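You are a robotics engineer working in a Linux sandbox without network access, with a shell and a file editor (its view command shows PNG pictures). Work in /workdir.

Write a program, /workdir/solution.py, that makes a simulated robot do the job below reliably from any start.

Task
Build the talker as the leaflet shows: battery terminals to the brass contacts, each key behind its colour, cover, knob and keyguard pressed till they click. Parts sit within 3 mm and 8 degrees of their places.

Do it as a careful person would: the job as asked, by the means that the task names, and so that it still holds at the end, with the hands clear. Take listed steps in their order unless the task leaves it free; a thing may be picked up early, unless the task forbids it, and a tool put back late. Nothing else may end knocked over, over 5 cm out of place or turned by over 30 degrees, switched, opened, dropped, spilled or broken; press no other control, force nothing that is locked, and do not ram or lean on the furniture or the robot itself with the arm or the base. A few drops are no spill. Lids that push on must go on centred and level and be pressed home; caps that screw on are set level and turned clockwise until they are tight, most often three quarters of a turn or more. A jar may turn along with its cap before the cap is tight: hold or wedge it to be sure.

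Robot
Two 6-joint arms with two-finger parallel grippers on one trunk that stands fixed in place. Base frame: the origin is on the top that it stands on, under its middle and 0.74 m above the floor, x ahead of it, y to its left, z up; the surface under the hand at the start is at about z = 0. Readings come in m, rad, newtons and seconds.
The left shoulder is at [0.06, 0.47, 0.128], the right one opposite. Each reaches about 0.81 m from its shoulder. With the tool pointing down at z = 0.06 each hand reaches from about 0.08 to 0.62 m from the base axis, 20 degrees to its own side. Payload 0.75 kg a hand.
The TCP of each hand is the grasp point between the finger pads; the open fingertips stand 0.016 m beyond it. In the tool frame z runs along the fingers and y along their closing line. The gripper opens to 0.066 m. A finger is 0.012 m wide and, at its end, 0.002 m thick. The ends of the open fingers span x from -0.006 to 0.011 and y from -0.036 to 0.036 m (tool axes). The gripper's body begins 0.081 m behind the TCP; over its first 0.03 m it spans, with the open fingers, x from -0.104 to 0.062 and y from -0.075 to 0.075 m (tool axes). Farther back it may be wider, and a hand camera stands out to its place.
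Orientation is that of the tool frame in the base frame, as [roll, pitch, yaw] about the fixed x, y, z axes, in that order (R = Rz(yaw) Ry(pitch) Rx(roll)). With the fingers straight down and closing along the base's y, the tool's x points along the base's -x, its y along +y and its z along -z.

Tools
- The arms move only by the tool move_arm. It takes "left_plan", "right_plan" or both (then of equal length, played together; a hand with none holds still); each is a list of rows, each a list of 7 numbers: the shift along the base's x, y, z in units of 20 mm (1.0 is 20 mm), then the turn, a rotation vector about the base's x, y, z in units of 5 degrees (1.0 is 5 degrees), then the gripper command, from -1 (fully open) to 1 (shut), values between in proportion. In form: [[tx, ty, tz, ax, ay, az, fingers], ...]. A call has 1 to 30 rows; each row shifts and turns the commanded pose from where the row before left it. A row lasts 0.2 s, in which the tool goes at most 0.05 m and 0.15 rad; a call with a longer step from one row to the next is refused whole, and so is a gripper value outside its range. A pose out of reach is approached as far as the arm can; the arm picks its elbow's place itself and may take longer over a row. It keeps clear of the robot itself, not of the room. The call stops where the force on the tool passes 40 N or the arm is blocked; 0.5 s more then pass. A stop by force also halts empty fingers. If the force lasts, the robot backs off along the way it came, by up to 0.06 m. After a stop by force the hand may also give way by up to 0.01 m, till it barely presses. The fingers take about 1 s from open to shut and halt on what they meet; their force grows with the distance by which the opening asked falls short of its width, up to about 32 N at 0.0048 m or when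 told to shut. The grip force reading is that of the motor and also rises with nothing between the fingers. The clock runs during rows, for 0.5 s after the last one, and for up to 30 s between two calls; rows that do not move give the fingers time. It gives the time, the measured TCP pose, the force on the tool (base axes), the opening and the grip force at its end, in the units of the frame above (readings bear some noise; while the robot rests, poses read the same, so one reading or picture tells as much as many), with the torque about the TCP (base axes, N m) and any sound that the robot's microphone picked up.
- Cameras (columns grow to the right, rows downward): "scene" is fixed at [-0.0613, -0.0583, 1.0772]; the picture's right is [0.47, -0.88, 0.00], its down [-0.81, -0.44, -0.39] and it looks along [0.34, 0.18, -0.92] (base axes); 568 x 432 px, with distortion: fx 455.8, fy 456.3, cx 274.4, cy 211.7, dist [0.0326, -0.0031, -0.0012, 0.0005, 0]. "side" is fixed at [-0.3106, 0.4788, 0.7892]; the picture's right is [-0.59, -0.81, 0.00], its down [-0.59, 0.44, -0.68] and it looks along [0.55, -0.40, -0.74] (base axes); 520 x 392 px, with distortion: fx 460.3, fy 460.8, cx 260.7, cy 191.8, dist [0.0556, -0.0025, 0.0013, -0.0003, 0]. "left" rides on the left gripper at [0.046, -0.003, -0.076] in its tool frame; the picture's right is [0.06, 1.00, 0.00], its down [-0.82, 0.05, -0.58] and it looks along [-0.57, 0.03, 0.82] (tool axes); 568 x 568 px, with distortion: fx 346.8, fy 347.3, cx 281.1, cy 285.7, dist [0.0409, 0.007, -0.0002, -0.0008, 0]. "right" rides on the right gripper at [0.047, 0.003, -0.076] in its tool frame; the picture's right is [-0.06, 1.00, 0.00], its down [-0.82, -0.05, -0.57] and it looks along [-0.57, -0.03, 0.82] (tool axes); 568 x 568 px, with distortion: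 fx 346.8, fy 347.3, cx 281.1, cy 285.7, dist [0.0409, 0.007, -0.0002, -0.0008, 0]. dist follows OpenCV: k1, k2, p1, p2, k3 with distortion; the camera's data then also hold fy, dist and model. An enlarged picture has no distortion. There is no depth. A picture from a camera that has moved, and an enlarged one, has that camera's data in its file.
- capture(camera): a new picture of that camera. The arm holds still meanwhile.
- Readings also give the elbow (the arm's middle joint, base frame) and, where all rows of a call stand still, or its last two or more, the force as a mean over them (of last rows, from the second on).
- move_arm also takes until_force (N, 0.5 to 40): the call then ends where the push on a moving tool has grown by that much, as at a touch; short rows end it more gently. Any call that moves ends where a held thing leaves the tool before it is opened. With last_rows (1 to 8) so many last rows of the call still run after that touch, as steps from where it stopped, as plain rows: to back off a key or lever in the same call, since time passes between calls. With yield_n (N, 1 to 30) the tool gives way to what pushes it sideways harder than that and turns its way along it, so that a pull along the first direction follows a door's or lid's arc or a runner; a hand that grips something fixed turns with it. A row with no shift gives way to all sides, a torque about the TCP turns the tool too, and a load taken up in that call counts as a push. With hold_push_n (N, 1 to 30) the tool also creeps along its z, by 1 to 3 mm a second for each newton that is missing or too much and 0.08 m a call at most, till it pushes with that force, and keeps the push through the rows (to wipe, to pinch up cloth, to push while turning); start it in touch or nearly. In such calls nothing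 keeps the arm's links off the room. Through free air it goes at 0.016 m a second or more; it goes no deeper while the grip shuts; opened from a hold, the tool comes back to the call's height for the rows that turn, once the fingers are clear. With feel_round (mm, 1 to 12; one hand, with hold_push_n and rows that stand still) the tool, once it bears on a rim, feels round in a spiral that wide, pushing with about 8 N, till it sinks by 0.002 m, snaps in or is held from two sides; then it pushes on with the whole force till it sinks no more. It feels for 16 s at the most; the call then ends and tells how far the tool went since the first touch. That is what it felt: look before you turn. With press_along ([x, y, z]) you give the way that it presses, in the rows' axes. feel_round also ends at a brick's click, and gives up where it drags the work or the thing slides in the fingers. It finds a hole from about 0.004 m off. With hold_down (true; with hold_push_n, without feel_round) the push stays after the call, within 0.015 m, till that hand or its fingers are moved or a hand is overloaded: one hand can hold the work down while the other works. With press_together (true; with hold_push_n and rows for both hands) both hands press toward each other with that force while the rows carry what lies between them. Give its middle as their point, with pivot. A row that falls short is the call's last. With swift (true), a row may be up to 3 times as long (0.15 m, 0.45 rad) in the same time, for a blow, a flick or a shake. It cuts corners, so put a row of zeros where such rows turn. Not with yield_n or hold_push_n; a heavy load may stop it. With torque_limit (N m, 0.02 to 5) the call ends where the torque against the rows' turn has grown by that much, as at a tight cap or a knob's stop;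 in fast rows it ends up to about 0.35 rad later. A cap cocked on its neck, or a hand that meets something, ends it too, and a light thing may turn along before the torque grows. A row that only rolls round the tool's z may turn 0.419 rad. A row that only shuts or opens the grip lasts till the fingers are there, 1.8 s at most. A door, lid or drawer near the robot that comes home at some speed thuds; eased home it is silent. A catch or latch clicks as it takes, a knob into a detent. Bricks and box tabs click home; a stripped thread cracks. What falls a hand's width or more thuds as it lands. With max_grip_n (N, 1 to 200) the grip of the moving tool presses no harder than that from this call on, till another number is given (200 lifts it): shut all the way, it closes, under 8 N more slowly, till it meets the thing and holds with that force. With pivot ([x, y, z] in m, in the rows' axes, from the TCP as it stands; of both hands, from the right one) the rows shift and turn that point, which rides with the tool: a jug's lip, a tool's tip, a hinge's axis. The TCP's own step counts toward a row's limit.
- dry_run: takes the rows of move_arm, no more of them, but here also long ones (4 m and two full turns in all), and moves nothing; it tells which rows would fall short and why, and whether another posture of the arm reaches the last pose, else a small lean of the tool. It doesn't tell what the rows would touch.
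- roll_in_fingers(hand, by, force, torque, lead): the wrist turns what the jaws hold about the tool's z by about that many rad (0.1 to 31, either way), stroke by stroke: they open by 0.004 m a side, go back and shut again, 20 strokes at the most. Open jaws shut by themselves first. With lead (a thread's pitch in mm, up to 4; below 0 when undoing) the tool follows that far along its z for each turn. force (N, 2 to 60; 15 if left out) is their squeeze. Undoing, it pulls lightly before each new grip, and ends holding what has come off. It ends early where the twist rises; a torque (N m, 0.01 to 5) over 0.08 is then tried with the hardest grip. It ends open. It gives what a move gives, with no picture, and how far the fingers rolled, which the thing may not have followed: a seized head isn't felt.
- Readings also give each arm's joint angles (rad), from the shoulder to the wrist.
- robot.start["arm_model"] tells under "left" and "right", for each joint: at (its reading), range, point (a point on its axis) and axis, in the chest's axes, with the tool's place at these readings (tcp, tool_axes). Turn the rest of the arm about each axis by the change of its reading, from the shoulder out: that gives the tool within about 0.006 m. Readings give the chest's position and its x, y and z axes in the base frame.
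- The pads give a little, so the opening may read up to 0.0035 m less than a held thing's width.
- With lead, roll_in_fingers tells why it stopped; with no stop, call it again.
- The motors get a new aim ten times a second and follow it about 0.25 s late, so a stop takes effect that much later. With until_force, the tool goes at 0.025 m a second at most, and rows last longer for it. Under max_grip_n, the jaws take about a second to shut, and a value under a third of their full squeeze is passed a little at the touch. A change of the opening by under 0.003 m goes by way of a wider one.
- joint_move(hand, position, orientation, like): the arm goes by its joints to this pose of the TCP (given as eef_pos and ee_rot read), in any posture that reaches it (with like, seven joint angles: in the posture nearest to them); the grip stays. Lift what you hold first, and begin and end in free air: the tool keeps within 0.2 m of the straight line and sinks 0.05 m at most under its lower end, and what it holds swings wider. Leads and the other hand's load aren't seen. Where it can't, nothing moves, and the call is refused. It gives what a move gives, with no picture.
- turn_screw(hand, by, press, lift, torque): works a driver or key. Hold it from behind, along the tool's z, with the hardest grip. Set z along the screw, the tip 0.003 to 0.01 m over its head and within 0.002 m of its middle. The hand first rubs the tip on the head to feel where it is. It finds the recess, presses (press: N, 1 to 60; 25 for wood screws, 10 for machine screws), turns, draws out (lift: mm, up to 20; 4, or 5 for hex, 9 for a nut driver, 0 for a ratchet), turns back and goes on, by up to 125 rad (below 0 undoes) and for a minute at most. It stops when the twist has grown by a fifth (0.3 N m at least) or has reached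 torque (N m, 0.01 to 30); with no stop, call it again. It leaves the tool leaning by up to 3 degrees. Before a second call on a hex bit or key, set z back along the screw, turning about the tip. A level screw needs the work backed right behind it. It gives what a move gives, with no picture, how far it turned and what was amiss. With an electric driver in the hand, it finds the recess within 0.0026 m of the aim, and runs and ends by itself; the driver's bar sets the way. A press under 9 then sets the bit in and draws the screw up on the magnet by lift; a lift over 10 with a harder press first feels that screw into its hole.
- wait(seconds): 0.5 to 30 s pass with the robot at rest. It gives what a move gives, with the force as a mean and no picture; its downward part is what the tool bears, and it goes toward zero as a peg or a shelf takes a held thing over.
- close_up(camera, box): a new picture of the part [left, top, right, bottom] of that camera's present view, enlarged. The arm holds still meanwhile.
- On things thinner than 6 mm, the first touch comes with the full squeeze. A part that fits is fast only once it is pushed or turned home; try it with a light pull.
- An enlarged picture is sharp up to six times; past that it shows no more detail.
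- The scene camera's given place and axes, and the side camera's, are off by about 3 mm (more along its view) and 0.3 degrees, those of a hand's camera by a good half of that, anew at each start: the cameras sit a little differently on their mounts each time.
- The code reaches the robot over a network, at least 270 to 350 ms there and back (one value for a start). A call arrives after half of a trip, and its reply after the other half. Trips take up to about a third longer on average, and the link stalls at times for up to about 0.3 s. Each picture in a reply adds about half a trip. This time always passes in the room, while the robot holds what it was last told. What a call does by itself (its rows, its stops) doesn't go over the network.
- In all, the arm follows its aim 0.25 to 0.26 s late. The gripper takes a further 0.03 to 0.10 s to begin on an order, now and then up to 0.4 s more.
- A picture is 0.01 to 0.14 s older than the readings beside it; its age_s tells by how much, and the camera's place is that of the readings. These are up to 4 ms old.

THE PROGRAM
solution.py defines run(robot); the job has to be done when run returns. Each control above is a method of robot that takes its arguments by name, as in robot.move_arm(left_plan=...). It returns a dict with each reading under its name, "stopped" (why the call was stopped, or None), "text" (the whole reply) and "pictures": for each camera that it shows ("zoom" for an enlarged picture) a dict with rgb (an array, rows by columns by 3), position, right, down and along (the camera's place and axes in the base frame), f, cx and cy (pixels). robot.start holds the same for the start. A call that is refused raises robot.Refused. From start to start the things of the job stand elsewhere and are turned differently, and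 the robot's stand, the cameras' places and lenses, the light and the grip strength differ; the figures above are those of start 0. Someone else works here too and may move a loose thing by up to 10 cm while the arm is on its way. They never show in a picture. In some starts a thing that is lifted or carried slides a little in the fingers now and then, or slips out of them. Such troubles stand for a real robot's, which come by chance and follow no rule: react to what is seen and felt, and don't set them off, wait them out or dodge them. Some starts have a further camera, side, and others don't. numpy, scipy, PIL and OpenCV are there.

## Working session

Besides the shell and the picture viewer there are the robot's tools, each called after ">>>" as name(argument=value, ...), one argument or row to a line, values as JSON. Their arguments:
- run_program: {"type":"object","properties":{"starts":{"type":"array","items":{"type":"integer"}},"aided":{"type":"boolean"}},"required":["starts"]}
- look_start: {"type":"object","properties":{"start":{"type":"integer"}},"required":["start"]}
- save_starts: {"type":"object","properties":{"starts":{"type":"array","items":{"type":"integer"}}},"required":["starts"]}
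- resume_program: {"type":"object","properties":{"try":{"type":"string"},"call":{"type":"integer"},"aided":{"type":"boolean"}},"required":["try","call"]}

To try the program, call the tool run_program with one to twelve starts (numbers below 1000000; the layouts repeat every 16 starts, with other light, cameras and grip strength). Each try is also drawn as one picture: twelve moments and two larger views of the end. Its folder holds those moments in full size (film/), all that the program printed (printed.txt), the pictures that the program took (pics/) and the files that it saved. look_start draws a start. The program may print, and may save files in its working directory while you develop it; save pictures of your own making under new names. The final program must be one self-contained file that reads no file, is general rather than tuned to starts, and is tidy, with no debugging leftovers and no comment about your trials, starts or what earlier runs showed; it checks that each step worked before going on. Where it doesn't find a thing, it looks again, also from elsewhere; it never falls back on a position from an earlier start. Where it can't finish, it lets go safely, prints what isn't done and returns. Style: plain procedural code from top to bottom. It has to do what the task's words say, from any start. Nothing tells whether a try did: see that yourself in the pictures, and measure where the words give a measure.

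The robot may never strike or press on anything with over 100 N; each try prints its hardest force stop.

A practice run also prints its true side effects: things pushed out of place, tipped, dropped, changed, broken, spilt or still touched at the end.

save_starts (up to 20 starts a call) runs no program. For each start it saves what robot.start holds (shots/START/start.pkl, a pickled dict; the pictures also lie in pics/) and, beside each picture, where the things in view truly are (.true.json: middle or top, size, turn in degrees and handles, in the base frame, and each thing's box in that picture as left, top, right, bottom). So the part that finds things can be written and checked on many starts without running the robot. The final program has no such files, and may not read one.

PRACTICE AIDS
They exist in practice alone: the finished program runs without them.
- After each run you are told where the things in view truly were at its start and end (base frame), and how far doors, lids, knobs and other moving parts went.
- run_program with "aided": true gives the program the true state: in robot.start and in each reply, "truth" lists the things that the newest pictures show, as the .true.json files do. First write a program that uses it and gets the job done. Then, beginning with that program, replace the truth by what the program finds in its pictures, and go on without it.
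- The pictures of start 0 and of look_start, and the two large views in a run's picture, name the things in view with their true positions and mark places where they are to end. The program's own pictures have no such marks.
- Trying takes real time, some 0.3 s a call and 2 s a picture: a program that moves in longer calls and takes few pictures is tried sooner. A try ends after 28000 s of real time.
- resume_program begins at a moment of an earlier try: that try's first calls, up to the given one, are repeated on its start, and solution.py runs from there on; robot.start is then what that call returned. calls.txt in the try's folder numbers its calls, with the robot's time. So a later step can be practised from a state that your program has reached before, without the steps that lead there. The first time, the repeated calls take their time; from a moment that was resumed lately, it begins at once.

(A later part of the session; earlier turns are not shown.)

>>> run_program(
  starts=[0],
  aided=true,
)

```text
start 0: the program crashed; ended at 4 s after 2 calls; force stops 0; side effects: none; picture: runs/002_start0/film.png
truly, at the start (base frame, m): block battery middle [0.297, 0.178, 0.013], turned -71.0 degrees; small speaker middle [0.295, 0.305, 0.01], turned 171.0 degrees; key switch middle [0.591, 0.237, 0.013], turned -97.0 degrees; blue key middle [0.157, -0.242, 0.013], turned -92.0 degrees; key switch middle [0.178, -0.052, 0.013], turned 155.0 degrees; green key middle [0.183, -0.341, 0.013], turned -103.0 degrees; key switch middle [0.095, 0.35, 0.013], turned 150.0 degrees; red key middle [0.2, -0.144, 0.013], turned -109.0 degrees; speaker cover middle [0.398, 0.265, 0.017], turned -90.0 degrees; volume knob middle [0.198, 0.336,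 0.01], turned 6.0 degrees; keyguard middle [0.364, -0.265, 0.014], turned -92.0 degrees; talker base middle [0.317, 0.02, 0.028], turned -90.0 degrees; leaflet middle [0.583, -0.085, 0.133], turned -79.0 degrees
truly, at the end (base frame, m): block battery middle [0.297, 0.178, 0.013], turned -71.0 degrees; small speaker middle [0.295, 0.305, 0.01], turned 171.0 degrees; key switch middle [0.591, 0.237, 0.013], turned -97.0 degrees; blue key middle [0.157, -0.242, 0.013], turned -92.0 degrees; key switch middle [0.178, -0.052, 0.013], turned 155.0 degrees; green key middle [0.183, -0.341, 0.013], turned -103.0 degrees; key switch middle [0.095, 0.35, 0.013], turned 150.0 degrees; red key middle [0.2, -0.144, 0.013], turned -109.0 degrees; speaker cover middle [0.398, 0.265, 0.017], turned -90.0 degrees; volume knob middle [0.198, 0.336, 0.01], turned 6.0 degrees; keyguard middle [0.364, -0.265, 0.014], turned -92.0 degrees
f_pos: [0.293, -0.4081, 0.315]
right_ee_rot: [3.14, -0.023, -3.14]
right_wrist_force: [4.1, 1.1, -1.8]
right_ft_torque: [-0.02, -0.21, -0.06]
right_gripper_width: 0.0659
right_finger_force: 0.1
right_joint angles: [0.255, -0.335, 0.0, 1.623, 0.007, 1.876, 0.253]
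right_elbow: [0.0178, -0.4856, 0.4333]
left joints allow a turn about the tool's z of: [2.793, -3.142]
right joints allow a turn about the tool's z of: [2.793, -3.316]
chest position: [-0.0001, -0.0, 0.128]
chest axes: [[1.0, 0.0, 0.0], [0.0, 1.0, 0.0], [0.0, 0.0, 1.0]]
[]
{'name': 'block battery', 'centre': [0.297, 0.178, 0.013], 'size': [0.048, 0.018, 0.026], 'yaw': -71.0, 'tilt': 0, 'foot_top_z': [0.0, 0.027]}
{'name': 'small speaker', 'centre': [0.295, 0.305, 0.01], 'size': [0.04, 0.04, 0.02], 'yaw': 171.0, 'tilt': 0, 'foot_top_z': [0.0, 0.02]}
{'name': 'key switch', 'centre': [0.591, 0.237, 0.013], 'size': [0.022, 0.022, 0.026], 'yaw': -97.0, 'tilt': 0, 'foot_top_z': [0.0, 0.026]}
{'name': 'blue key', 'centre': [0.157, -0.242, 0.013], 'size': [0.046, 0.046, 0.026], 'yaw': -92.0, 'tilt': 0, 'foot_top_z': [0.0, 0.026]}
{'name': 'key switch', 'centre': [0.178, -0.052, 0.013], 'size': [0.022, 0.022, 0.026], 'yaw': 155.0, 'tilt': 0, 'foot_top_z': [0.0, 0.026]}
{'name': 'green key', 'centre': [0.183, -0.341, 0.013], 'size': [0.046, 0.046, 0.026], 'yaw': -103.0, 'tilt': 0, 'foot_top_z': [0.0, 0.026]}
{'name': 'key switch', 'centre': [0.095, 0.35, 0.013], 'size': [0.022, 0.022, 0.026], 'yaw': 150.0, 'tilt': 0, 'foot_top_z': [0.0, 0.026]}
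{'name': 'red key', 'centre': [0.2, -0.144, 0.013], 'size': [0.046, 0.046, 0.026], 'yaw': -109.0, 'tilt': 0, 'foot_top_z': [0.0, 0.026]}
{'name': 'speaker cover', 'centre': [0.398, 0.265, 0.017], 'size': [0.216, 0.058, 0.034], 'yaw': -90.0, 'tilt': 0, 'foot_top_z': [0.0, 0.034]}
{'name': 'volume knob', 'centre': [0.198, 0.336, 0.01], 'size': [0.023, 0.023, 0.019], 'yaw': 6.0, 'tilt': 0, 'foot_top_z': [0.0, 0.019]}
{'name': 'keyguard', 'centre': [0.364, -0.265, 0.014], 'size': [0.216, 0.058, 0.028], 'yaw': -92.0, 'tilt': 0, 'foot_top_z': [0.0, 0.028]}
Traceback (most recent call last):
  File "solution.py", line 9, in run
    lf=[t for t in th if t['name']=='leaflet'][0]
       ~~~~~~~~~~~~~~~~~~~~~~~~~~~~~~~~~~~~~~~^^^
IndexError: list index out of range
```

```bash
cd /workdir; ls -R runs/002_start0 | head -40; cat runs/002_start0/calls.txt; head -c 3000 runs/002_start0/printed.txt | tail -c 1000
cat > solution.py <<'EOF'
import numpy as np, pickle
def proj(p,X):
    d=np.array(X)-p['position']
    z=d@p['along']
    return p['cx']+p['f']*(d@p['right'])/z, p['cy']+p['f']*(d@p['down'])/z
def run(robot):
    r = robot.move_arm(right_plan=[[0,-2,0.5,0,0,0,-1]]*10, left_plan=[[0,1,0,0,0,0,-1]]*10)
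    r = robot.capture(camera='scene')
    p=r['pictures']['scene']
    th=robot.start['truth']
    l,t,rr,b=[314, 77, 538, 234]
    r=robot.close_up(camera='scene',box=[l,t,rr,b])
    print(r['text'][-300:],{k:(v if k!='rgb' else v.shape) for k,v in r['pictures']['zoom'].items()})
    mx=(l+rr)//2;my=(t+b)//2
    for bx in ([l,t,mx+10,my+10],[mx-10,t,rr,my+30],[l,my-10,mx+10,b],[mx-10,my-10,rr,b]):
        robot.close_up(camera='scene',box=bx)
    for t in th:
        if t['name']!='leaflet':
            cx,cy=map(int,proj(p,t['centre']))
            h=60 if t['size'][0]>0.1 else 30
            r=robot.close_up(camera='scene',box=[cx-h,cy-h,cx+h,cy+h])
            print(t['name'],r['time_s'],r['pictures']['zoom']['f'],r['pictures']['zoom']['rgb'].shape)
EOF
```

```text
runs/002_start0:
calls.txt
film
film.png
pics
printed.txt
solution.py

runs/002_start0/film:
00_0s.png
01_0s.png
02_0s.png
03_3s.png
04_3s.png
05_3s.png
06_3s.png
07_3s.png
08_3s.png
09_4s.png
10_4s.png
11_4s.png

runs/002_start0/pics:
000_left.json
000_left.png
000_right.json
000_right.png
000_scene.json
000_scene.png
000_side.json
000_side.png
002_scene.json
002_scene.png
1 2.8 s move_arm
2 3.2 s capture
er_width: 0.0658
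left_finger_force: 0.1
left_joint angles: [-0.218, -0.218, 0.0, 1.496, 0.0, 1.876, -0.22]
left_elbow: [0.0535, 0.4702, 0.4336]
right_eef_pos: [0.293, -0.4081, 0.315]
right_ee_rot: [3.14, -0.023, -3.14]
right_wrist_force: [4.1, 1.1, -1.8]
right_ft_torque: [-0.02, -0.21, -0.06]
right_gripper_width: 0.0659
right_finger_force: 0.1
right_joint angles: [0.255, -0.335, 0.0, 1.623, 0.007, 1.876, 0.253]
right_elbow: [0.0178, -0.4856, 0.4333]
left joints allow a turn about the tool's z of: [2.793, -3.142]
right joints allow a turn about the tool's z of: [2.793, -3.316]
chest position: [-0.0001, -0.0, 0.128]
chest axes: [[1.0, 0.0, 0.0], [0.0, 1.0, 0.0], [0.0, 0.0, 1.0]]
[]
{'name': 'block battery', 'centre': [0.297, 0.178, 0.013], 'size': [0.048, 0.018, 0.026], 'yaw': -71.0, 'tilt': 0, 'foot_top_z': [0.0, 0.027]}
{'name': 'small speaker', 'centre': [0.295, 0.305, 0.01], 'size': [0.04, 0.04, 0.02], 'yaw': 171.0, 'tilt': 0, 'foot_top_z': [0.0, 0.02]}
{'name': 'key switch', 'centre
```

>>> run_program(
  starts=[0],
  aided=true,
)

```text
start 0: the program crashed; ended at 6 s after 8 calls; force stops 0; side effects: none; picture: runs/003_start0/film.png
truly, at the start (base frame, m): block battery middle [0.297, 0.178, 0.013], turned -71.0 degrees; small speaker middle [0.295, 0.305, 0.01], turned 171.0 degrees; key switch middle [0.591, 0.237, 0.013], turned -97.0 degrees; blue key middle [0.157, -0.242, 0.013], turned -92.0 degrees; key switch middle [0.178, -0.052, 0.013], turned 155.0 degrees; green key middle [0.183, -0.341, 0.013], turned -103.0 degrees; key switch middle [0.095, 0.35, 0.013], turned 150.0 degrees; red key middle [0.2, -0.144, 0.013], turned -109.0 degrees; speaker cover middle [0.398, 0.265, 0.017], turned -90.0 degrees; volume knob middle [0.198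, 0.336, 0.01], turned 6.0 degrees; keyguard middle [0.364, -0.265, 0.014], turned -92.0 degrees; talker base middle [0.317, 0.02, 0.028], turned -90.0 degrees; leaflet middle [0.583, -0.085, 0.133], turned -79.0 degrees
truly, at the end (base frame, m): block battery middle [0.297, 0.178, 0.013], turned -71.0 degrees; small speaker middle [0.295, 0.305, 0.01], turned 171.0 degrees; key switch middle [0.591, 0.237, 0.013], turned -97.0 degrees; blue key middle [0.157, -0.242, 0.013], turned -92.0 degrees; key switch middle [0.178, -0.052, 0.013], turned 155.0 degrees; green key middle [0.183, -0.341, 0.013], turned -103.0 degrees; key switch middle [0.095, 0.35, 0.013], turned 150.0 degrees; red key middle [0.2, -0.144, 0.013], turned -109.0 degrees; speaker cover middle [0.398, 0.265, 0.017], turned -90.0 degrees; volume knob middle [0.198, 0.336, 0.01], turned 6.0 degrees; keyguard middle [0.364, -0.265, 0.014], turned -92.0 degrees
2.57 times; it has an f, cx and cy of its own {'position': array([-0.0613, -0.0583,  1.0772]), 'right': array([ 0.473, -0.881,  0.   ]), 'down': array([-0.8111, -0.4355, -0.3905]), 'along': array([ 0.3441,  0.1847, -0.9206]), 'f': 1170.3, 'cx': -101.4, 'cy': 360.3, 'age_s': 0.102, 'rgb': (434, 568, 3)}
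Traceback (most recent call last):
  File "solution.py", line 22, in run
    print(t['name'],r['time_s'],r['pictures']['zoom']['f'],r['pictures']['zoom']['rgb'].shape)
                    ~^^^^^^^^^^
KeyError: 'time_s'
```

```bash
cd /workdir; ls runs/003_start0/pics; cat > mont.py <<'EOF'
import sys
from PIL import Image, ImageDraw
def mont(files,out,cols=3,size=None,label=True):
    ims=[Image.open(f).convert('RGB') if isinstance(f,str) else Image.fromarray(f) for f in files]
    if size: ims=[i.resize((size,int(size*i.size[1]/i.size[0])),Image.LANCZOS) for i in ims]
    w=max(i.size[0] for i in ims);h=max(i.size[1] for i in ims)
    rows=(len(ims)+cols-1)//cols
    W=Image.new('RGB',(w*min(cols,len(ims)),h*rows))
    for i,im in enumerate(ims):
        if label and isinstance(files[i],str): ImageDraw.Draw(im).text((3,im.size[1]-12),files[i].split('/')[-1],fill=(255,255,0))
        W.paste(im,((i%cols)*w,(i//cols)*h))
    W.save(out)
if __name__=='__main__':
    mont(sys.argv[4:],sys.argv[1],int(sys.argv[2]),int(sys.argv[3]) or None)
EOF
python3 mont.py pics/m.png 2 800 runs/003_start0/pics/00[4567]*.png
```

```text
000_left.json
000_left.png
000_right.json
000_right.png
000_scene.json
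000_scene.png
000_side.json
000_side.png
002_scene.json
002_scene.png
003_zoom.json
003_zoom.png
004_zoom.json
004_zoom.png
005_zoom.json
005_zoom.png
006_zoom.json
006_zoom.png
007_zoom.json
007_zoom.png
008_zoom.json
008_zoom.png
```

View /workdir/pics/m.png

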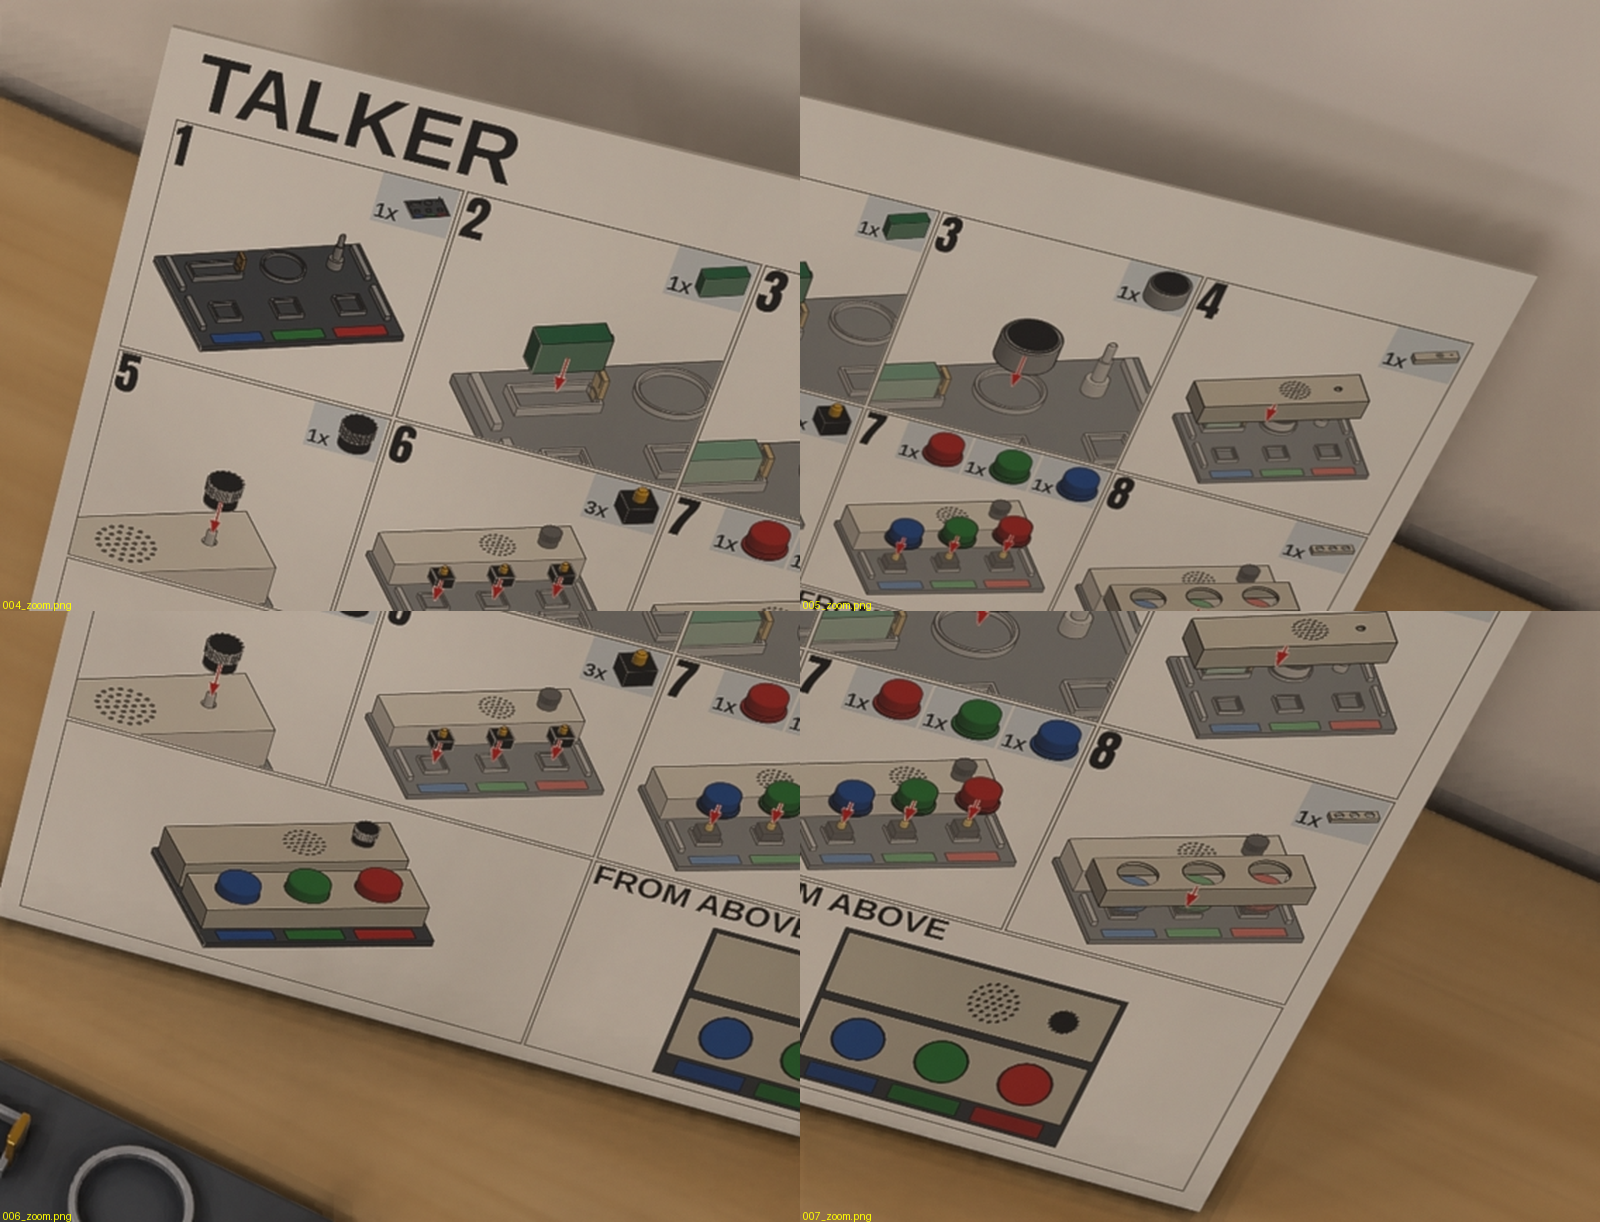

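```bash
cd /workdir; cat > solution.py <<'EOF'
import numpy as np, pickle
def proj(p,X):
    d=np.array(X)-p['position']
    z=d@p['along']
    return p['cx']+p['f']*(d@p['right'])/z, p['cy']+p['f']*(d@p['down'])/z
def run(robot):
    r = robot.move_arm(right_plan=[[0,-2,0.5,0,0,0,-1]]*10, left_plan=[[0,1,0,0,0,0,-1]]*10)
    th=robot.start['truth']
    for cam in ('scene','side'):
      p=robot.start['pictures'][cam]
      for t in th:
        if t['name']!='leaflet':
            cx,cy=map(int,proj(p,t['centre']))
            h=60 if t['size'][0]>0.1 else 20
            try:
                r=robot.close_up(camera=cam,box=[cx-h,cy-h,cx+h,cy+h])
                print(cam,t['name'],r['text'],r['pictures']['zoom']['f'],r['pictures']['zoom']['rgb'].shape)
            except robot.Refused as e: print(e)
EOF
```

```text
(no output)
```

>>> run_program(
  starts=[0],
  aided=true,
)

```text
start 0: the program ran to its end; ended at 15 s after 25 calls; force stops 0; side effects: none; picture: runs/004_start0/film.png
truly, at the start (base frame, m): block battery middle [0.297, 0.178, 0.013], turned -71.0 degrees; small speaker middle [0.295, 0.305, 0.01], turned 171.0 degrees; key switch middle [0.591, 0.237, 0.013], turned -97.0 degrees; blue key middle [0.157, -0.242, 0.013], turned -92.0 degrees; key switch middle [0.178, -0.052, 0.013], turned 155.0 degrees; green key middle [0.183, -0.341, 0.013], turned -103.0 degrees; key switch middle [0.095, 0.35, 0.013], turned 150.0 degrees; red key middle [0.2, -0.144, 0.013], turned -109.0 degrees; speaker cover middle [0.398, 0.265, 0.017], turned -90.0 degrees; volume knob middle [0.198, 0.336, 0.01], turned 6.0 degrees; keyguard middle [0.364, -0.265, 0.014], turned -92.0 degrees; talker base middle [0.317, 0.02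, 0.028], turned -90.0 degrees; leaflet middle [0.583, -0.085, 0.133], turned -79.0 degrees
truly, at the end (base frame, m): block battery middle [0.297, 0.178, 0.013], turned -71.0 degrees; small speaker middle [0.295, 0.305, 0.01], turned 171.0 degrees; key switch middle [0.591, 0.237, 0.013], turned -97.0 degrees; blue key middle [0.157, -0.242, 0.013], turned -92.0 degrees; key switch middle [0.178, -0.052, 0.013], turned 155.0 degrees; green key middle [0.183, -0.341, 0.013], turned -103.0 degrees; key switch middle [0.095, 0.35, 0.013], turned 150.0 degrees; red key middle [0.2, -0.144, 0.013], turned -109.0 degrees; speaker cover middle [0.398, 0.265, 0.017], turned -90.0 degrees; volume knob middle [0.198, 0.336, 0.01], turned 6.0 degrees; keyguard middle [0.364, -0.265, 0.014], turned -92.0 degrees
scene block battery 10.87 times; it has an f, cx and cy of its own 4952.5 (434, 568, 3)
scene small speaker 10.87 times; it has an f, cx and cy of its own 4952.5 (434, 568, 3)
scene key switch 10.91 times; it has an f, cx and cy of its own 4972.9 (434, 568, 3)
scene blue key 10.91 times; it has an f, cx and cy of its own 4972.9 (434, 568, 3)
scene key switch 10.87 times; it has an f, cx and cy of its own 4952.5 (434, 568, 3)
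scene green key 10.91 times; it has an f, cx and cy of its own 4972.9 (434, 568, 3)
scene key switch 10.89 times; it has an f, cx and cy of its own 4962.7 (434, 568, 3)
scene red key 10.89 times; it has an f, cx and cy of its own 4962.7 (434, 568, 3)
scene speaker cover 3.63 times; it has an f, cx and cy of its own 1653.1 (434, 568, 3)
scene volume knob 10.87 times; it has an f, cx and cy of its own 4952.5 (434, 568, 3)
scene keyguard 3.63 times; it has an f, cx and cy of its own 1655.3 (434, 568, 3)
scene talker base 3.62 times; it has an f, cx and cy of its own 1650.9 (434, 568, 3)
side block battery 9.80 times; it has an f, cx and cy of its own 4512.9 (392, 520, 3)
side small speaker 9.82 times; it has an f, cx and cy of its own 4522.2 (392, 520, 3)
side key switch 9.82 times; it has an f, cx and cy of its own 4522.2 (392, 520, 3)
side blue key 9.82 times; it has an f, cx and cy of its own 4522.2 (392, 520, 3)
side key switch 9.80 times; it has an f, cx and cy of its own 4512.9 (392, 520, 3)
side green key 9.84 times; it has an f, cx and cy of its own 4531.4 (392, 520, 3)
side key switch 9.90 times; it has an f, cx and cy of its own 4559.2 (392, 520, 3)
side red key 9.80 times; it has an f, cx and cy of its own 4512.9 (392, 520, 3)
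side speaker cover 3.27 times; it has an f, cx and cy of its own 1506.3 (392, 520, 3)
side volume knob 9.84 times; it has an f, cx and cy of its own 4531.4 (392, 520, 3)
side keyguard 3.28 times; it has an f, cx and cy of its own 1509.4 (392, 520, 3)
side talker base 3.27 times; it has an f, cx and cy of its own 1505.4 (392, 520, 3)
```

```bash
cd /workdir; P=runs/004_start0/pics; python3 mont.py pics/m.png 4 420 $P/0{02,03,05,06,10,11,12,13,14,15,17,20,22,23,24,25}_zoom.png
```

```text
(no output)
```

View /workdir/pics/m.png

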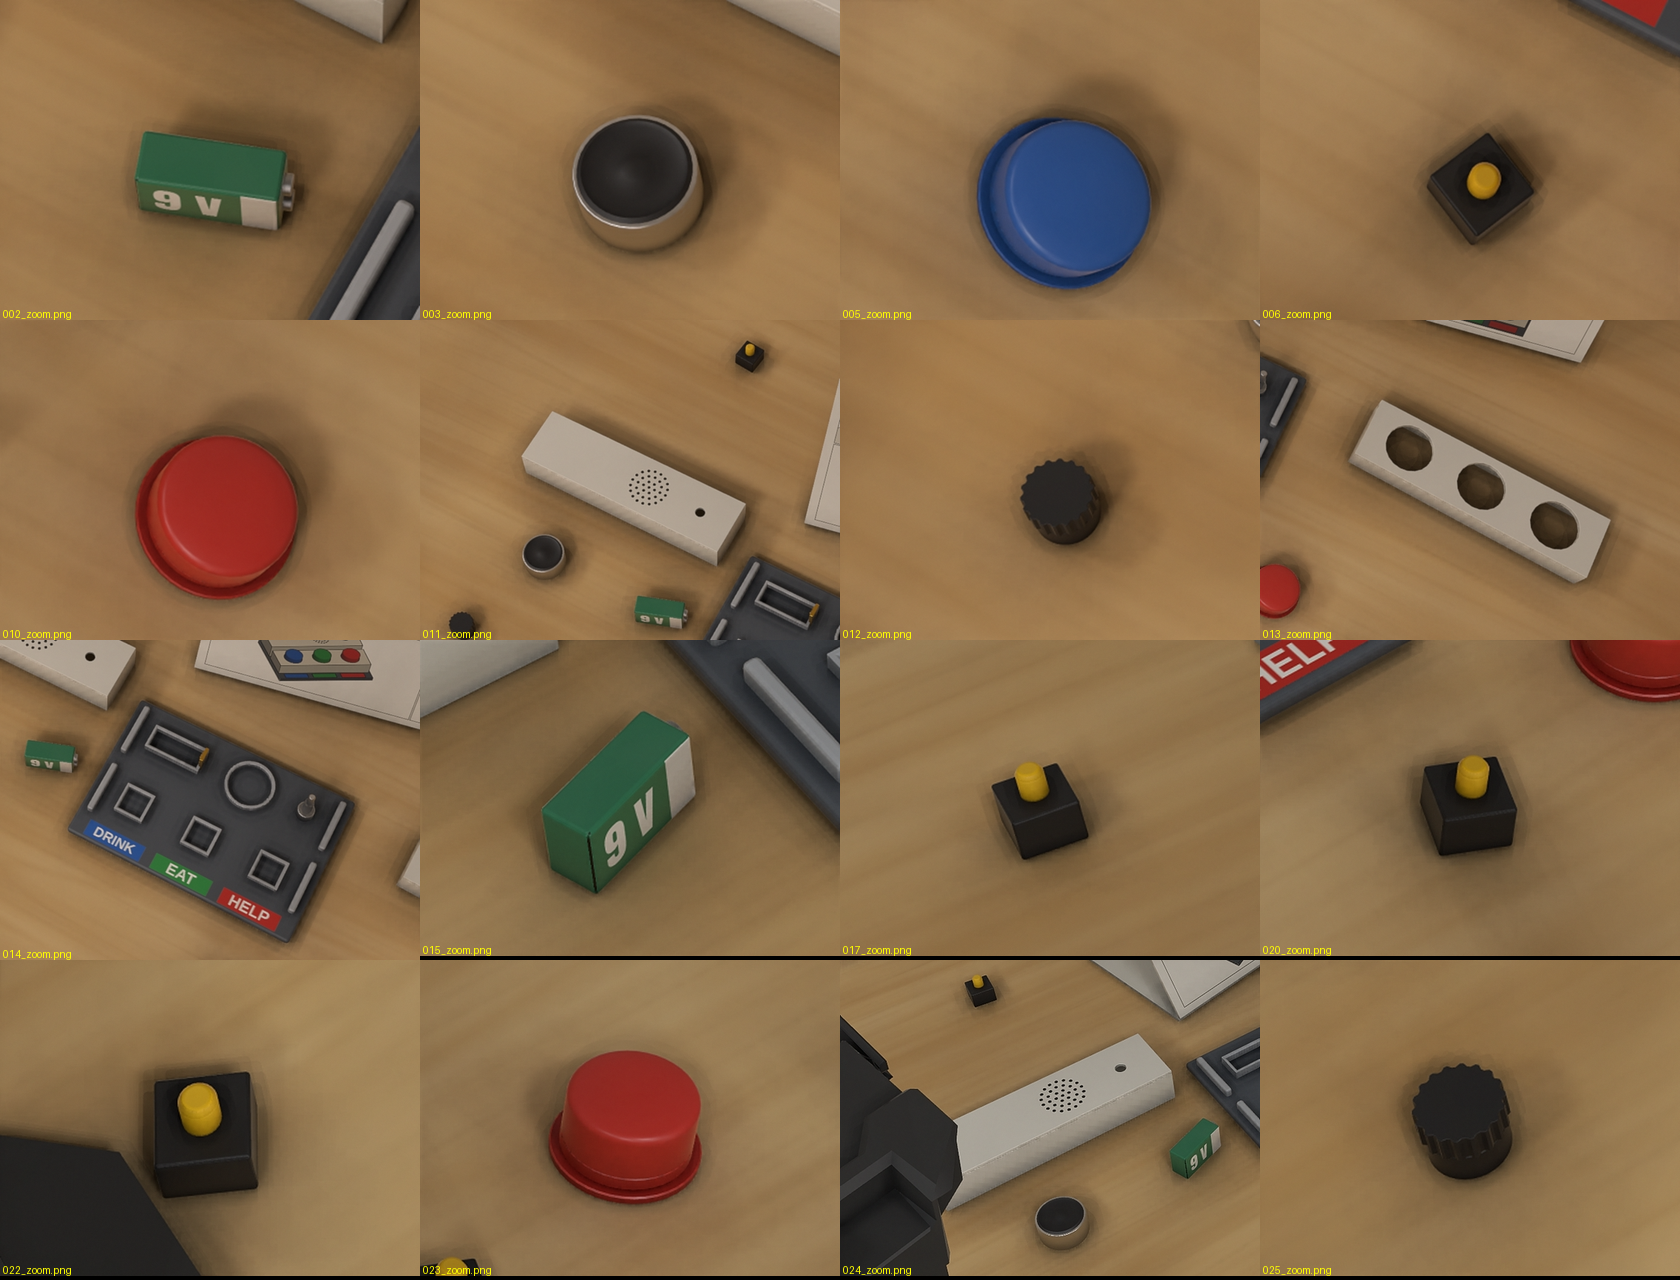

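```bash
cd /workdir; cat > solution.py <<'EOF'
import numpy as np, pickle, time
from scipy.spatial.transform import Rotation as Rot
LOG=[]
def pose(r,h): return np.array(r[h+'_eef_pos']), Rot.from_euler('xyz',r[h+'_ee_rot'])
def down(yaw,tx=0,ty=0): return Rot.from_euler('z',yaw,degrees=True)*Rot.from_euler('xyz',[np.pi,0,np.pi])*Rot.from_euler('xy',[tx,ty],degrees=True)
def run(robot):
    cmd={h:pose(robot.start,h) for h in ('left','right')}
    def go(h,p,R,g=-1):
        p0,R0=cmd[h]
        d=np.array(p)-p0; w=(R*R0.inv()).as_rotvec()
        n=int(max(np.linalg.norm(d)/0.03,np.linalg.norm(w)/0.13))+1
        rows=[list(d/n/0.02)+list(np.degrees(w)/n/5)+[g]]*n+[[0]*6+[g]]*1
        r=robot.move_arm(**{h+'_plan':rows})
        cmd[h]=(np.array(p),R)
        pm,Rm=pose(r,h)
        print(h,np.round(p,3),'err',np.round((pm-p)*1000,1),np.round(np.degrees((Rm*R.inv()).as_rotvec()),2),r[h+'_wrist_force'],r['stopped'],r['time_s'])
        return r
    def shot(h,r):
        c=robot.capture(camera=h)
        LOG.append(dict(h=h,r={k:v for k,v in r.items() if k!='pictures'},cmd=(cmd[h][0],cmd[h][1].as_matrix()),pic=c['pictures'][h]))
        return c
    b=[t for t in robot.start['truth'] if t['name']=='talker base'][0]['centre']
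    rng=np.random.default_rng(0)
    go('right',[0.3,-0.5,0.25],down(0))
    r=go('left',[0.3,0.5,0.25],down(0))
    print(r['text'])
    for cam in ('scene','side'):
        if cam in robot.start['pictures']:
            p=robot.start['pictures'][cam]
            d=np.array(b)-p['position'];z=d@p['along'];u,v=p['cx']+p['f']*(d@p['right'])/z, p['cy']+p['f']*(d@p['down'])/z
            s=p['f']*0.125/z
            LOG.append(dict(h=cam,pic=robot.close_up(camera=cam,box=[int(u-s),int(v-s),int(u+s),int(v+s)])['pictures']['zoom']))
    for h,sg in (('right',-1),('left',1)):
        for i in range(18):
            yaw=[0,0,30,60,90,90,45,0,-45,-90,-90,-60,-30,0,0,0,0,0][i]
            R=down(yaw,rng.uniform(-8,8)*(i%2),rng.uniform(-8,8)*(i%2))
            z=rng.uniform(0.08,0.17)
            off=Rot.from_euler('z',yaw,degrees=True).apply([-0.06,0,0])
            r=go(h,np.array([b[0],b[1],z])+off+rng.uniform(-0.03,0.03,3)*[1,1,0],R)
            c=shot(h,r)
        print(c['text'])
        go(h,[0.3,0.5*sg,0.25],down(0))
    pickle.dump((LOG,{k:v for k,v in robot.start.items() if k!='pictures'}),open('log.pkl','wb'))
EOF
```

```text
(no output)
```

>>> run_program(
  starts=[0,1,2],
  aided=true,
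)

```text
start 0: the program ran to its end; ended at 109 s after 78 calls; force stops 0; side effects: none; picture: runs/005_start0/film.png
truly, at the start (base frame, m): block battery middle [0.297, 0.178, 0.013], turned -71.0 degrees; small speaker middle [0.295, 0.305, 0.01], turned 171.0 degrees; key switch middle [0.591, 0.237, 0.013], turned -97.0 degrees; blue key middle [0.157, -0.242, 0.013], turned -92.0 degrees; key switch middle [0.178, -0.052, 0.013], turned 155.0 degrees; green key middle [0.183, -0.341, 0.013], turned -103.0 degrees; key switch middle [0.095, 0.35, 0.013], turned 150.0 degrees; red key middle [0.2, -0.144, 0.013], turned -109.0 degrees; speaker cover middle [0.398, 0.265, 0.017], turned -90.0 degrees; volume knob middle [0.198, 0.336, 0.01], turned 6.0 degrees; keyguard middle [0.364, -0.265, 0.014], turned -92.0 degrees; talker base middle [0.317, 0.02, 0.028], turned -90.0 degrees; leaflet middle [0.583, -0.085, 0.133], turned -79.0 degrees
truly, at the end (base frame, m): block battery middle [0.297, 0.178, 0.013], turned -71.0 degrees; small speaker middle [0.295, 0.305, 0.01], turned 171.0 degrees; key switch middle [0.591, 0.237, 0.013], turned -97.0 degrees; blue key middle [0.157, -0.242, 0.013], turned -92.0 degrees; key switch middle [0.178, -0.052, 0.013], turned 155.0 degrees; green key middle [0.183, -0.341, 0.013], turned -103.0 degrees; key switch middle [0.095, 0.35, 0.013], turned 150.0 degrees; red key middle [0.2, -0.144, 0.013], turned -109.0 degrees; speaker cover middle [0.398, 0.265, 0.017], turned -90.0 degrees; volume knob middle [0.198, 0.336, 0.01], turned 6.0 degrees; keyguard middle [0.364, -0.265, 0.014], turned -92.0 degrees
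[-55.9 -13.7  14.9] [ 3.32  3.43 49.4 ] [-7.1, -21.8, -5.7] None 41.9
right [0.257 0.022 0.148] err [-54.4 -13.1   9.8] [ 0.42 11.42 48.49] [-4.8, -15.9, -5.7] None 44.5
right [ 0.283 -0.003  0.144] err [-54.6 -10.2   0.9] [ 0.    6.12 49.55] [6.9, 18.7, 4.2] None 46.4
right [0.279 0.049 0.081] err [-53.3 -14.1  13.4] [ 7.63 10.5  48.14] [-9.0, -24.2, -4.9] None 48.6
right [0.276 0.019 0.16 ] err [-53.3 -10.5  -2. ] [ 0.37  6.3  49.58] [8.7, 21.5, 5.6] None 50.8
right [0.259 0.017 0.104] err [-53.4 -10.   20.1] [ 7.75  8.21 48.26] [2.2, 4.9, 4.4] None 52.7
taken
right [ 0.3  -0.5   0.25] err [-55.1  -9.9  18.8] [ 2.29  4.57 49.34] [-6.5, 3.0, -9.2] None 57.9
left [0.229 0.033 0.135] err [-1.5  2.1 -0.5] [ 0.49 -0.29 -0.03] [-5.1, 12.5, -3.2] None 62.3
left [0.231 0.04  0.164] err [ -1.1  -1.1 -13. ] [ 1.92 -0.15 -0.03] [4.2, -11.2, 1.3] None 64.1
left [ 0.269 -0.024  0.167] err [-2.4  0.2 -1.6] [ 0.83 -0.45 -0.4 ] [-8.0, 18.1, -6.7] None 66.6
left [ 0.274 -0.027  0.091] err [ -1.8   1.  -14. ] [2.57 0.15 0.04] [5.9, -13.2, 0.7] None 69.3
left [ 0.312 -0.021  0.106] err [-3.   0.  -1.6] [ 1.72 -0.03 -0.41] [-7.7, 15.0, -3.2] None 72.0
left [ 0.323 -0.019  0.13 ] err [-1.   0.7 -3.1] [1.63 0.33 0.35] [-8.2, 17.9, -5.5] None 73.9
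left [ 0.294 -0.028  0.084] err [ -1.3   2.8 -16.7] [2.58 0.15 0.44] [7.7, -16.2, 1.5] None 76.9
left [0.266 0.006 0.087] err [ -2.4   1.3 -18.5] [2.16 0.45 0.39] [5.8, -13.7, -1.1] None 79.9
left [0.248 0.055 0.158] err [ -1.4  -2.6 -12.9] [ 1.24  0.54 -0.02] [3.3, -10.2, -0.6] None 82.9
left [0.306 0.066 0.15 ] err [-3.3 -0.1  0.4] [-0.    0.78 -0.11] [-6.0, 11.1, -3.5] None 85.8
left [0.347 0.069 0.111] err [-3.  -0.3  3.8] [-0.    0.49  0.01] [1.5, -2.1, 4.2] None 87.8
left [0.315 0.098 0.14 ] err [ -1.1  -2.3 -13.6] [ 0.98  0.92 -0.28] [9.0, -11.9, -0.2] None 90.3
left [0.275 0.063 0.093] err [-2.5  1.9 -9.8] [ 1.07  0.64 -0.23] [6.5, -10.2, 1.0] None 92.8
left [0.262 0.002 0.131] err [-1.4  2.5 -0.6] [ 0.37 -0.66 -0.13] [-7.3, 15.4, -3.7] None 95.5
left [ 0.261 -0.01   0.168] err [-0.8  1.2 -7. ] [ 1.01 -0.12 -0.09] [-3.6, 11.7, -5.4] None 97.4
left [0.238 0.03  0.109] err [ -2.9   0.6 -13.5] [ 2.06 -0.    0.04] [5.4, -12.9, 0.2] None 99.5
left [0.231 0.02  0.167] err [-1.   1.7  0.4] [ 0.49 -0.29 -0.2 ] [-4.3, 13.0, -4.1] None 101.5
left [ 0.271 -0.005  0.086] err [-4.1  2.8 -1.2] [ 0.71 -0.1  -0.3 ] [-6.8, 13.6, -0.5] None 103.8
taken
left [0.3  0.5  0.25] err [-4.4 -1.3  1.7] [-0.21 -0.11  0.03] [-4.8, 0.0, -5.2] None 109.0

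start 1: the program ran to its end; ended at 111 s after 78 calls; force stops 0; side effects: none; picture: runs/005_start1/film.png
truly, at the start (base frame, m): block battery middle [0.1, 0.12, 0.013], turned -128.0 degrees; small speaker middle [0.107, -0.109, 0.01], turned -98.0 degrees; key switch middle [0.161, 0.213, 0.013], turned -137.0 degrees; blue key middle [0.121, -0.242, 0.013], turned 148.0 degrees; key switch middle [0.419, -0.035, 0.013], turned 55.0 degrees; green key middle [0.192, -0.409, 0.013], turned -68.0 degrees; key switch middle [0.239, 0.22, 0.013], turned -17.0 degrees; red key middle [0.202, -0.212, 0.013], turned -108.0 degrees; speaker cover middle [0.437, 0.247, 0.017], turned -62.0 degrees; volume knob middle [0.293, 0.315, 0.01], turned -167.0 degrees; keyguard middle [0.369, -0.274, 0.014], turned -91.0 degrees; talker base middle [0.267, -0.03, 0.028], turned -90.0 degrees; leaflet middle [0.556, -0.096, 0.133], turned -88.0 degrees
truly, at the end (base frame, m): block battery middle [0.1, 0.12, 0.013], turned -128.0 degrees; small speaker middle [0.107, -0.109, 0.01], turned -98.0 degrees; key switch middle [0.161, 0.213, 0.013], turned -137.0 degrees; blue key middle [0.121, -0.242, 0.013], turned 148.0 degrees; key switch middle [0.419, -0.035, 0.013], turned 55.0 degrees; green key middle [0.192, -0.409, 0.013], turned -68.0 degrees; key switch middle [0.239, 0.22, 0.013], turned -17.0 degrees; red key middle [0.202, -0.212, 0.013], turned -108.0 degrees; speaker cover middle [0.437, 0.247, 0.017], turned -62.0 degrees; volume knob middle [0.293, 0.315, 0.01], turned -167.0 degrees; keyguard middle [0.369, -0.274, 0.014], turned -91.0 degrees; jar peg middle [0.215, 0.855, 0.033], turned -90.0 degrees
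-1.72 -0.39 -0.3 ] [-0.7, -2.4, -5.5] None 43.2
right [ 0.207 -0.028  0.148] err [-0.  -0.2 -7.6] [-0.81  0.12 -0.1 ] [3.2, 11.7, -0.9] None 45.8
right [ 0.233 -0.053  0.144] err [-1.7  0.1 -5.7] [-1.12 -0.11 -0.02] [4.7, 14.6, 2.2] None 47.8
right [ 0.229 -0.001  0.081] err [-1.  -2.7  4.6] [ 0.73 -0.78 -0.11] [-5.9, -16.3, -2.8] None 50.0
right [ 0.226 -0.031  0.16 ] err [ 1.5 -1.4 -6.7] [-1.01  0.12 -0.09] [5.5, 15.2, 2.2] None 52.1
right [ 0.209 -0.033  0.104] err [ 0.3 -1.4 13.4] [ 1.12 -0.76 -0.03] [1.9, 1.7, 5.3] None 54.0
taken
right [ 0.3  -0.5   0.25] err [-2.4  1.4 10.7] [ 1.18 -0.4  -0.09] [-6.5, 2.6, -6.9] None 59.0
left [ 0.179 -0.017  0.135] err [ 1.6  1.9 -0.2] [ 0.61 -0.69  0.04] [-2.5, 16.2, -4.2] None 63.8
left [ 0.181 -0.01   0.164] err [ -2.5  -2.3 -12.3] [ 2.37 -0.32 -0.04] [3.4, -16.7, 3.6] None 65.5
left [ 0.219 -0.074  0.167] err [-7.8  8.7 -1.4] [ 0.45 -0.67 -4.58] [-2.8, 7.6, -1.7] None 67.9
left [ 0.224 -0.077  0.091] err [ -6.2  11.4 -17.4] [ 3.09 -0.41 -4.37] [4.5, -21.1, 2.2] None 70.4
left [ 0.262 -0.071  0.106] err [-8.5 10.1 -3.1] [ 1.86 -0.85 -4.55] [-8.4, 22.5, -3.6] None 73.0
left [ 0.273 -0.069  0.13 ] err [-4.4 11.9 -1.1] [ 2.08 -0.32 -3.69] [-5.3, 17.4, -3.7] None 75.0
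left [ 0.244 -0.078  0.084] err [ -6.1  13.9 -20.8] [ 2.61 -0.15 -3.97] [8.2, -25.4, 0.4] None 78.1
left [ 0.216 -0.044  0.087] err [ -5.5  11.7 -18.5] [ 1.61  0.61 -3.94] [5.8, -21.7, 0.3] None 81.2
left [0.198 0.005 0.158] err [ -7.6   8.6 -12.8] [ 1.31  0.78 -4.14] [4.1, -16.4, 3.2] None 84.1
left [0.256 0.016 0.15 ] err [-8.9 10.4  0.9] [-0.28  1.98 -3.86] [-6.2, 16.0, -4.5] None 87.0
left [0.297 0.019 0.111] err [-7.5 10.7 -5.3] [ 0.76  1.9  -4.1 ] [4.9, -8.6, 2.9] None 89.0
left [0.265 0.048 0.14 ] err [ -5.8   7.5 -11. ] [ 0.17  1.61 -4.08] [6.5, -12.5, -1.2] None 91.6
left [0.225 0.013 0.093] err [-6.5 11.1  1.3] [-0.32  0.2  -4.18] [1.4, 0.5, 3.7] None 94.3
left [ 0.212 -0.048  0.131] err [-6.4 11.8  0.8] [-0.56 -0.41 -4.04] [-6.0, 18.7, -4.0] None 96.8
left [ 0.211 -0.06   0.168] err [-7.2 12.4  0.3] [-0.03 -0.17 -4.22] [-5.7, 20.8, -7.6] None 98.8
left [ 0.188 -0.02   0.109] err [ -8.   13.4 -15. ] [ 1.53 -0.51 -3.73] [4.6, -15.7, 0.6] None 101.0
left [ 0.181 -0.03   0.167] err [-7.8 13.7 -3.2] [-0.33 -0.39 -3.99] [-3.4, 15.9, -5.0] None 103.0
left [ 0.221 -0.055  0.086] err [-9.9 13.4 -0.7] [ 0.15  0.18 -4.33] [-5.0, 19.9, -4.3] None 105.4
taken
left [0.3  0.5  0.25] err [-10.7   8.3   1.6] [-0.79 -0.37 -4.22] [-6.5, -2.1, -7.0] None 110.9

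start 2: the program ran to its end; ended at 111 s after 78 calls; force stops 0; side effects: none; picture: runs/005_start2/film.png
truly, at the start (base frame, m): block battery middle [0.202, 0.136, 0.013], turned -46.0 degrees; small speaker middle [0.024, 0.093, 0.01], turned 14.0 degrees; key switch middle [0.208, 0.271, 0.013], turned 122.0 degrees; blue key middle [0.116, -0.214, 0.013], turned -65.0 degrees; key switch middle [0.205, 0.202, 0.013], turned -94.0 degrees; green key middle [0.221, -0.428, 0.013], turned -61.0 degrees; key switch middle [0.387, 0.04, 0.013], turned -1.0 degrees; red key middle [0.133, -0.101, 0.013], turned -99.0 degrees; speaker cover middle [0.342, 0.264, 0.017], turned -93.0 degrees; volume knob middle [0.238, 0.316, 0.01], turned -92.0 degrees; keyguard middle [0.337, -0.341, 0.014], turned -75.0 degrees; talker base middle [0.267, -0.03, 0.028], turned -90.0 degrees; leaflet middle [0.551, -0.012, 0.133], turned -92.0 degrees
truly, at the end (base frame, m): block battery middle [0.202, 0.136, 0.013], turned -46.0 degrees; small speaker middle [0.024, 0.093, 0.01], turned 14.0 degrees; key switch middle [0.208, 0.271, 0.013], turned 122.0 degrees; blue key middle [0.116, -0.214, 0.013], turned -65.0 degrees; key switch middle [0.205, 0.202, 0.013], turned -94.0 degrees; green key middle [0.221, -0.428, 0.013], turned -61.0 degrees; key switch middle [0.387, 0.04, 0.013], turned -1.0 degrees; red key middle [0.133, -0.101, 0.013], turned -99.0 degrees; speaker cover middle [0.342, 0.264, 0.017], turned -93.0 degrees; volume knob middle [0.238, 0.316, 0.01], turned -92.0 degrees; keyguard middle [0.337, -0.341, 0.014], turned -75.0 degrees
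1.59 -0.74 -0.07] [-2.0, -5.5, -5.2] None 43.5
right [ 0.207 -0.028  0.148] err [-0.2  3.  -9.8] [-1.1  -0.05  0.02] [5.3, 14.4, -0.1] None 46.0
right [ 0.233 -0.053  0.144] err [-3.   2.2 -6.4] [-1.29 -0.    0.26] [5.7, 15.0, 2.7] None 48.1
right [ 0.229 -0.001  0.081] err [-3.1 -4.4  7.1] [ 0.21 -0.67 -0.06] [-5.7, -17.5, -2.3] None 50.2
right [ 0.226 -0.031  0.16 ] err [-1.6 -0.6 -9.7] [-1.29 -0.    0.09] [6.8, 16.8, 3.6] None 52.4
right [ 0.209 -0.033  0.104] err [-0.   0.6  9.8] [ 0.61 -0.88 -0.27] [0.0, 3.0, 5.0] None 54.3
taken
right [ 0.3  -0.5   0.25] err [-4.8  2.7  8.1] [ 1.01 -0.17 -0.32] [-6.8, 2.2, -7.8] None 59.2
left [ 0.179 -0.017  0.135] err [-0.4  5.   0. ] [ 0.09 -0.17  0.21] [-3.4, 15.4, -4.0] None 64.1
left [ 0.181 -0.01   0.164] err [ -1.9   0.  -16.1] [ 2.15 -0.03  0.31] [3.4, -17.7, 2.7] None 65.8
left [ 0.219 -0.074  0.167] err [-6.1  8.4 -5.3] [ 0.46 -0.66 -2.81] [-2.7, 11.7, -2.9] None 68.3
left [ 0.224 -0.077  0.091] err [ -7.1  10.3 -21.3] [ 2.64 -0.23 -2.78] [5.3, -21.7, 1.3] None 70.8
left [ 0.262 -0.071  0.106] err [-6.5  8.  -2.5] [ 1.46 -1.05 -2.89] [-7.2, 22.0, -5.1] None 73.3
left [ 0.273 -0.069  0.13 ] err [-3.5  9.2 -0.8] [ 1.51 -0.51 -2.56] [-5.2, 16.3, -3.1] None 75.2
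left [ 0.244 -0.078  0.084] err [ -3.3   9.9 -23.3] [ 2.37 -0.35 -2.37] [7.4, -22.9, 0.2] None 78.2
left [ 0.216 -0.044  0.087] err [ -4.9   9.1 -22. ] [ 1.67  1.04 -2.28] [6.7, -22.7, -0.9] None 81.1
left [0.198 0.005 0.158] err [ -4.9   6.7 -17.5] [ 1.38  0.88 -2.48] [4.5, -17.7, 1.9] None 84.1
left [0.256 0.016 0.15 ] err [-5.3  8.4 -0.8] [ 0.32  1.85 -2.26] [-5.6, 16.5, -4.4] None 87.0
left [0.297 0.019 0.111] err [-6.6  7.  -9.2] [ 1.25  1.84 -2.78] [4.5, -10.9, 2.3] None 89.0
left [0.265 0.048 0.14 ] err [ -4.9   6.1 -14.8] [ 0.71  1.78 -2.59] [7.6, -15.2, 0.2] None 91.7
left [0.225 0.013 0.093] err [-4.4  8.8 -3.9] [-0.15  0.7  -2.8 ] [3.6, -7.8, 2.4] None 94.2
left [ 0.212 -0.048  0.131] err [-3.9  9.1 -2.9] [-0.38 -0.25 -2.74] [-5.2, 20.2, -5.7] None 96.8
left [ 0.211 -0.06   0.168] err [-5.4  9.4 -3. ] [-0.32 -0.11 -2.67] [-5.3, 20.7, -6.3] None 98.7
left [ 0.188 -0.02   0.109] err [ -5.8  10.6 -16.5] [ 1.43 -0.09 -2.48] [4.1, -15.8, -0.7] None 100.9
left [ 0.181 -0.03   0.167] err [-5.6 10.4 -1.7] [-0.44 -0.1  -2.67] [-3.5, 17.4, -5.4] None 102.8
left [ 0.221 -0.055  0.086] err [-7.  11.  -2.3] [ 0.03  0.3  -2.78] [-5.4, 18.1, -1.0] None 105.1
taken
left [0.3  0.5  0.25] err [-6.7  3.1  3.5] [-1.01  0.02 -2.38] [-6.9, -2.4, -6.5] None 110.7
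```

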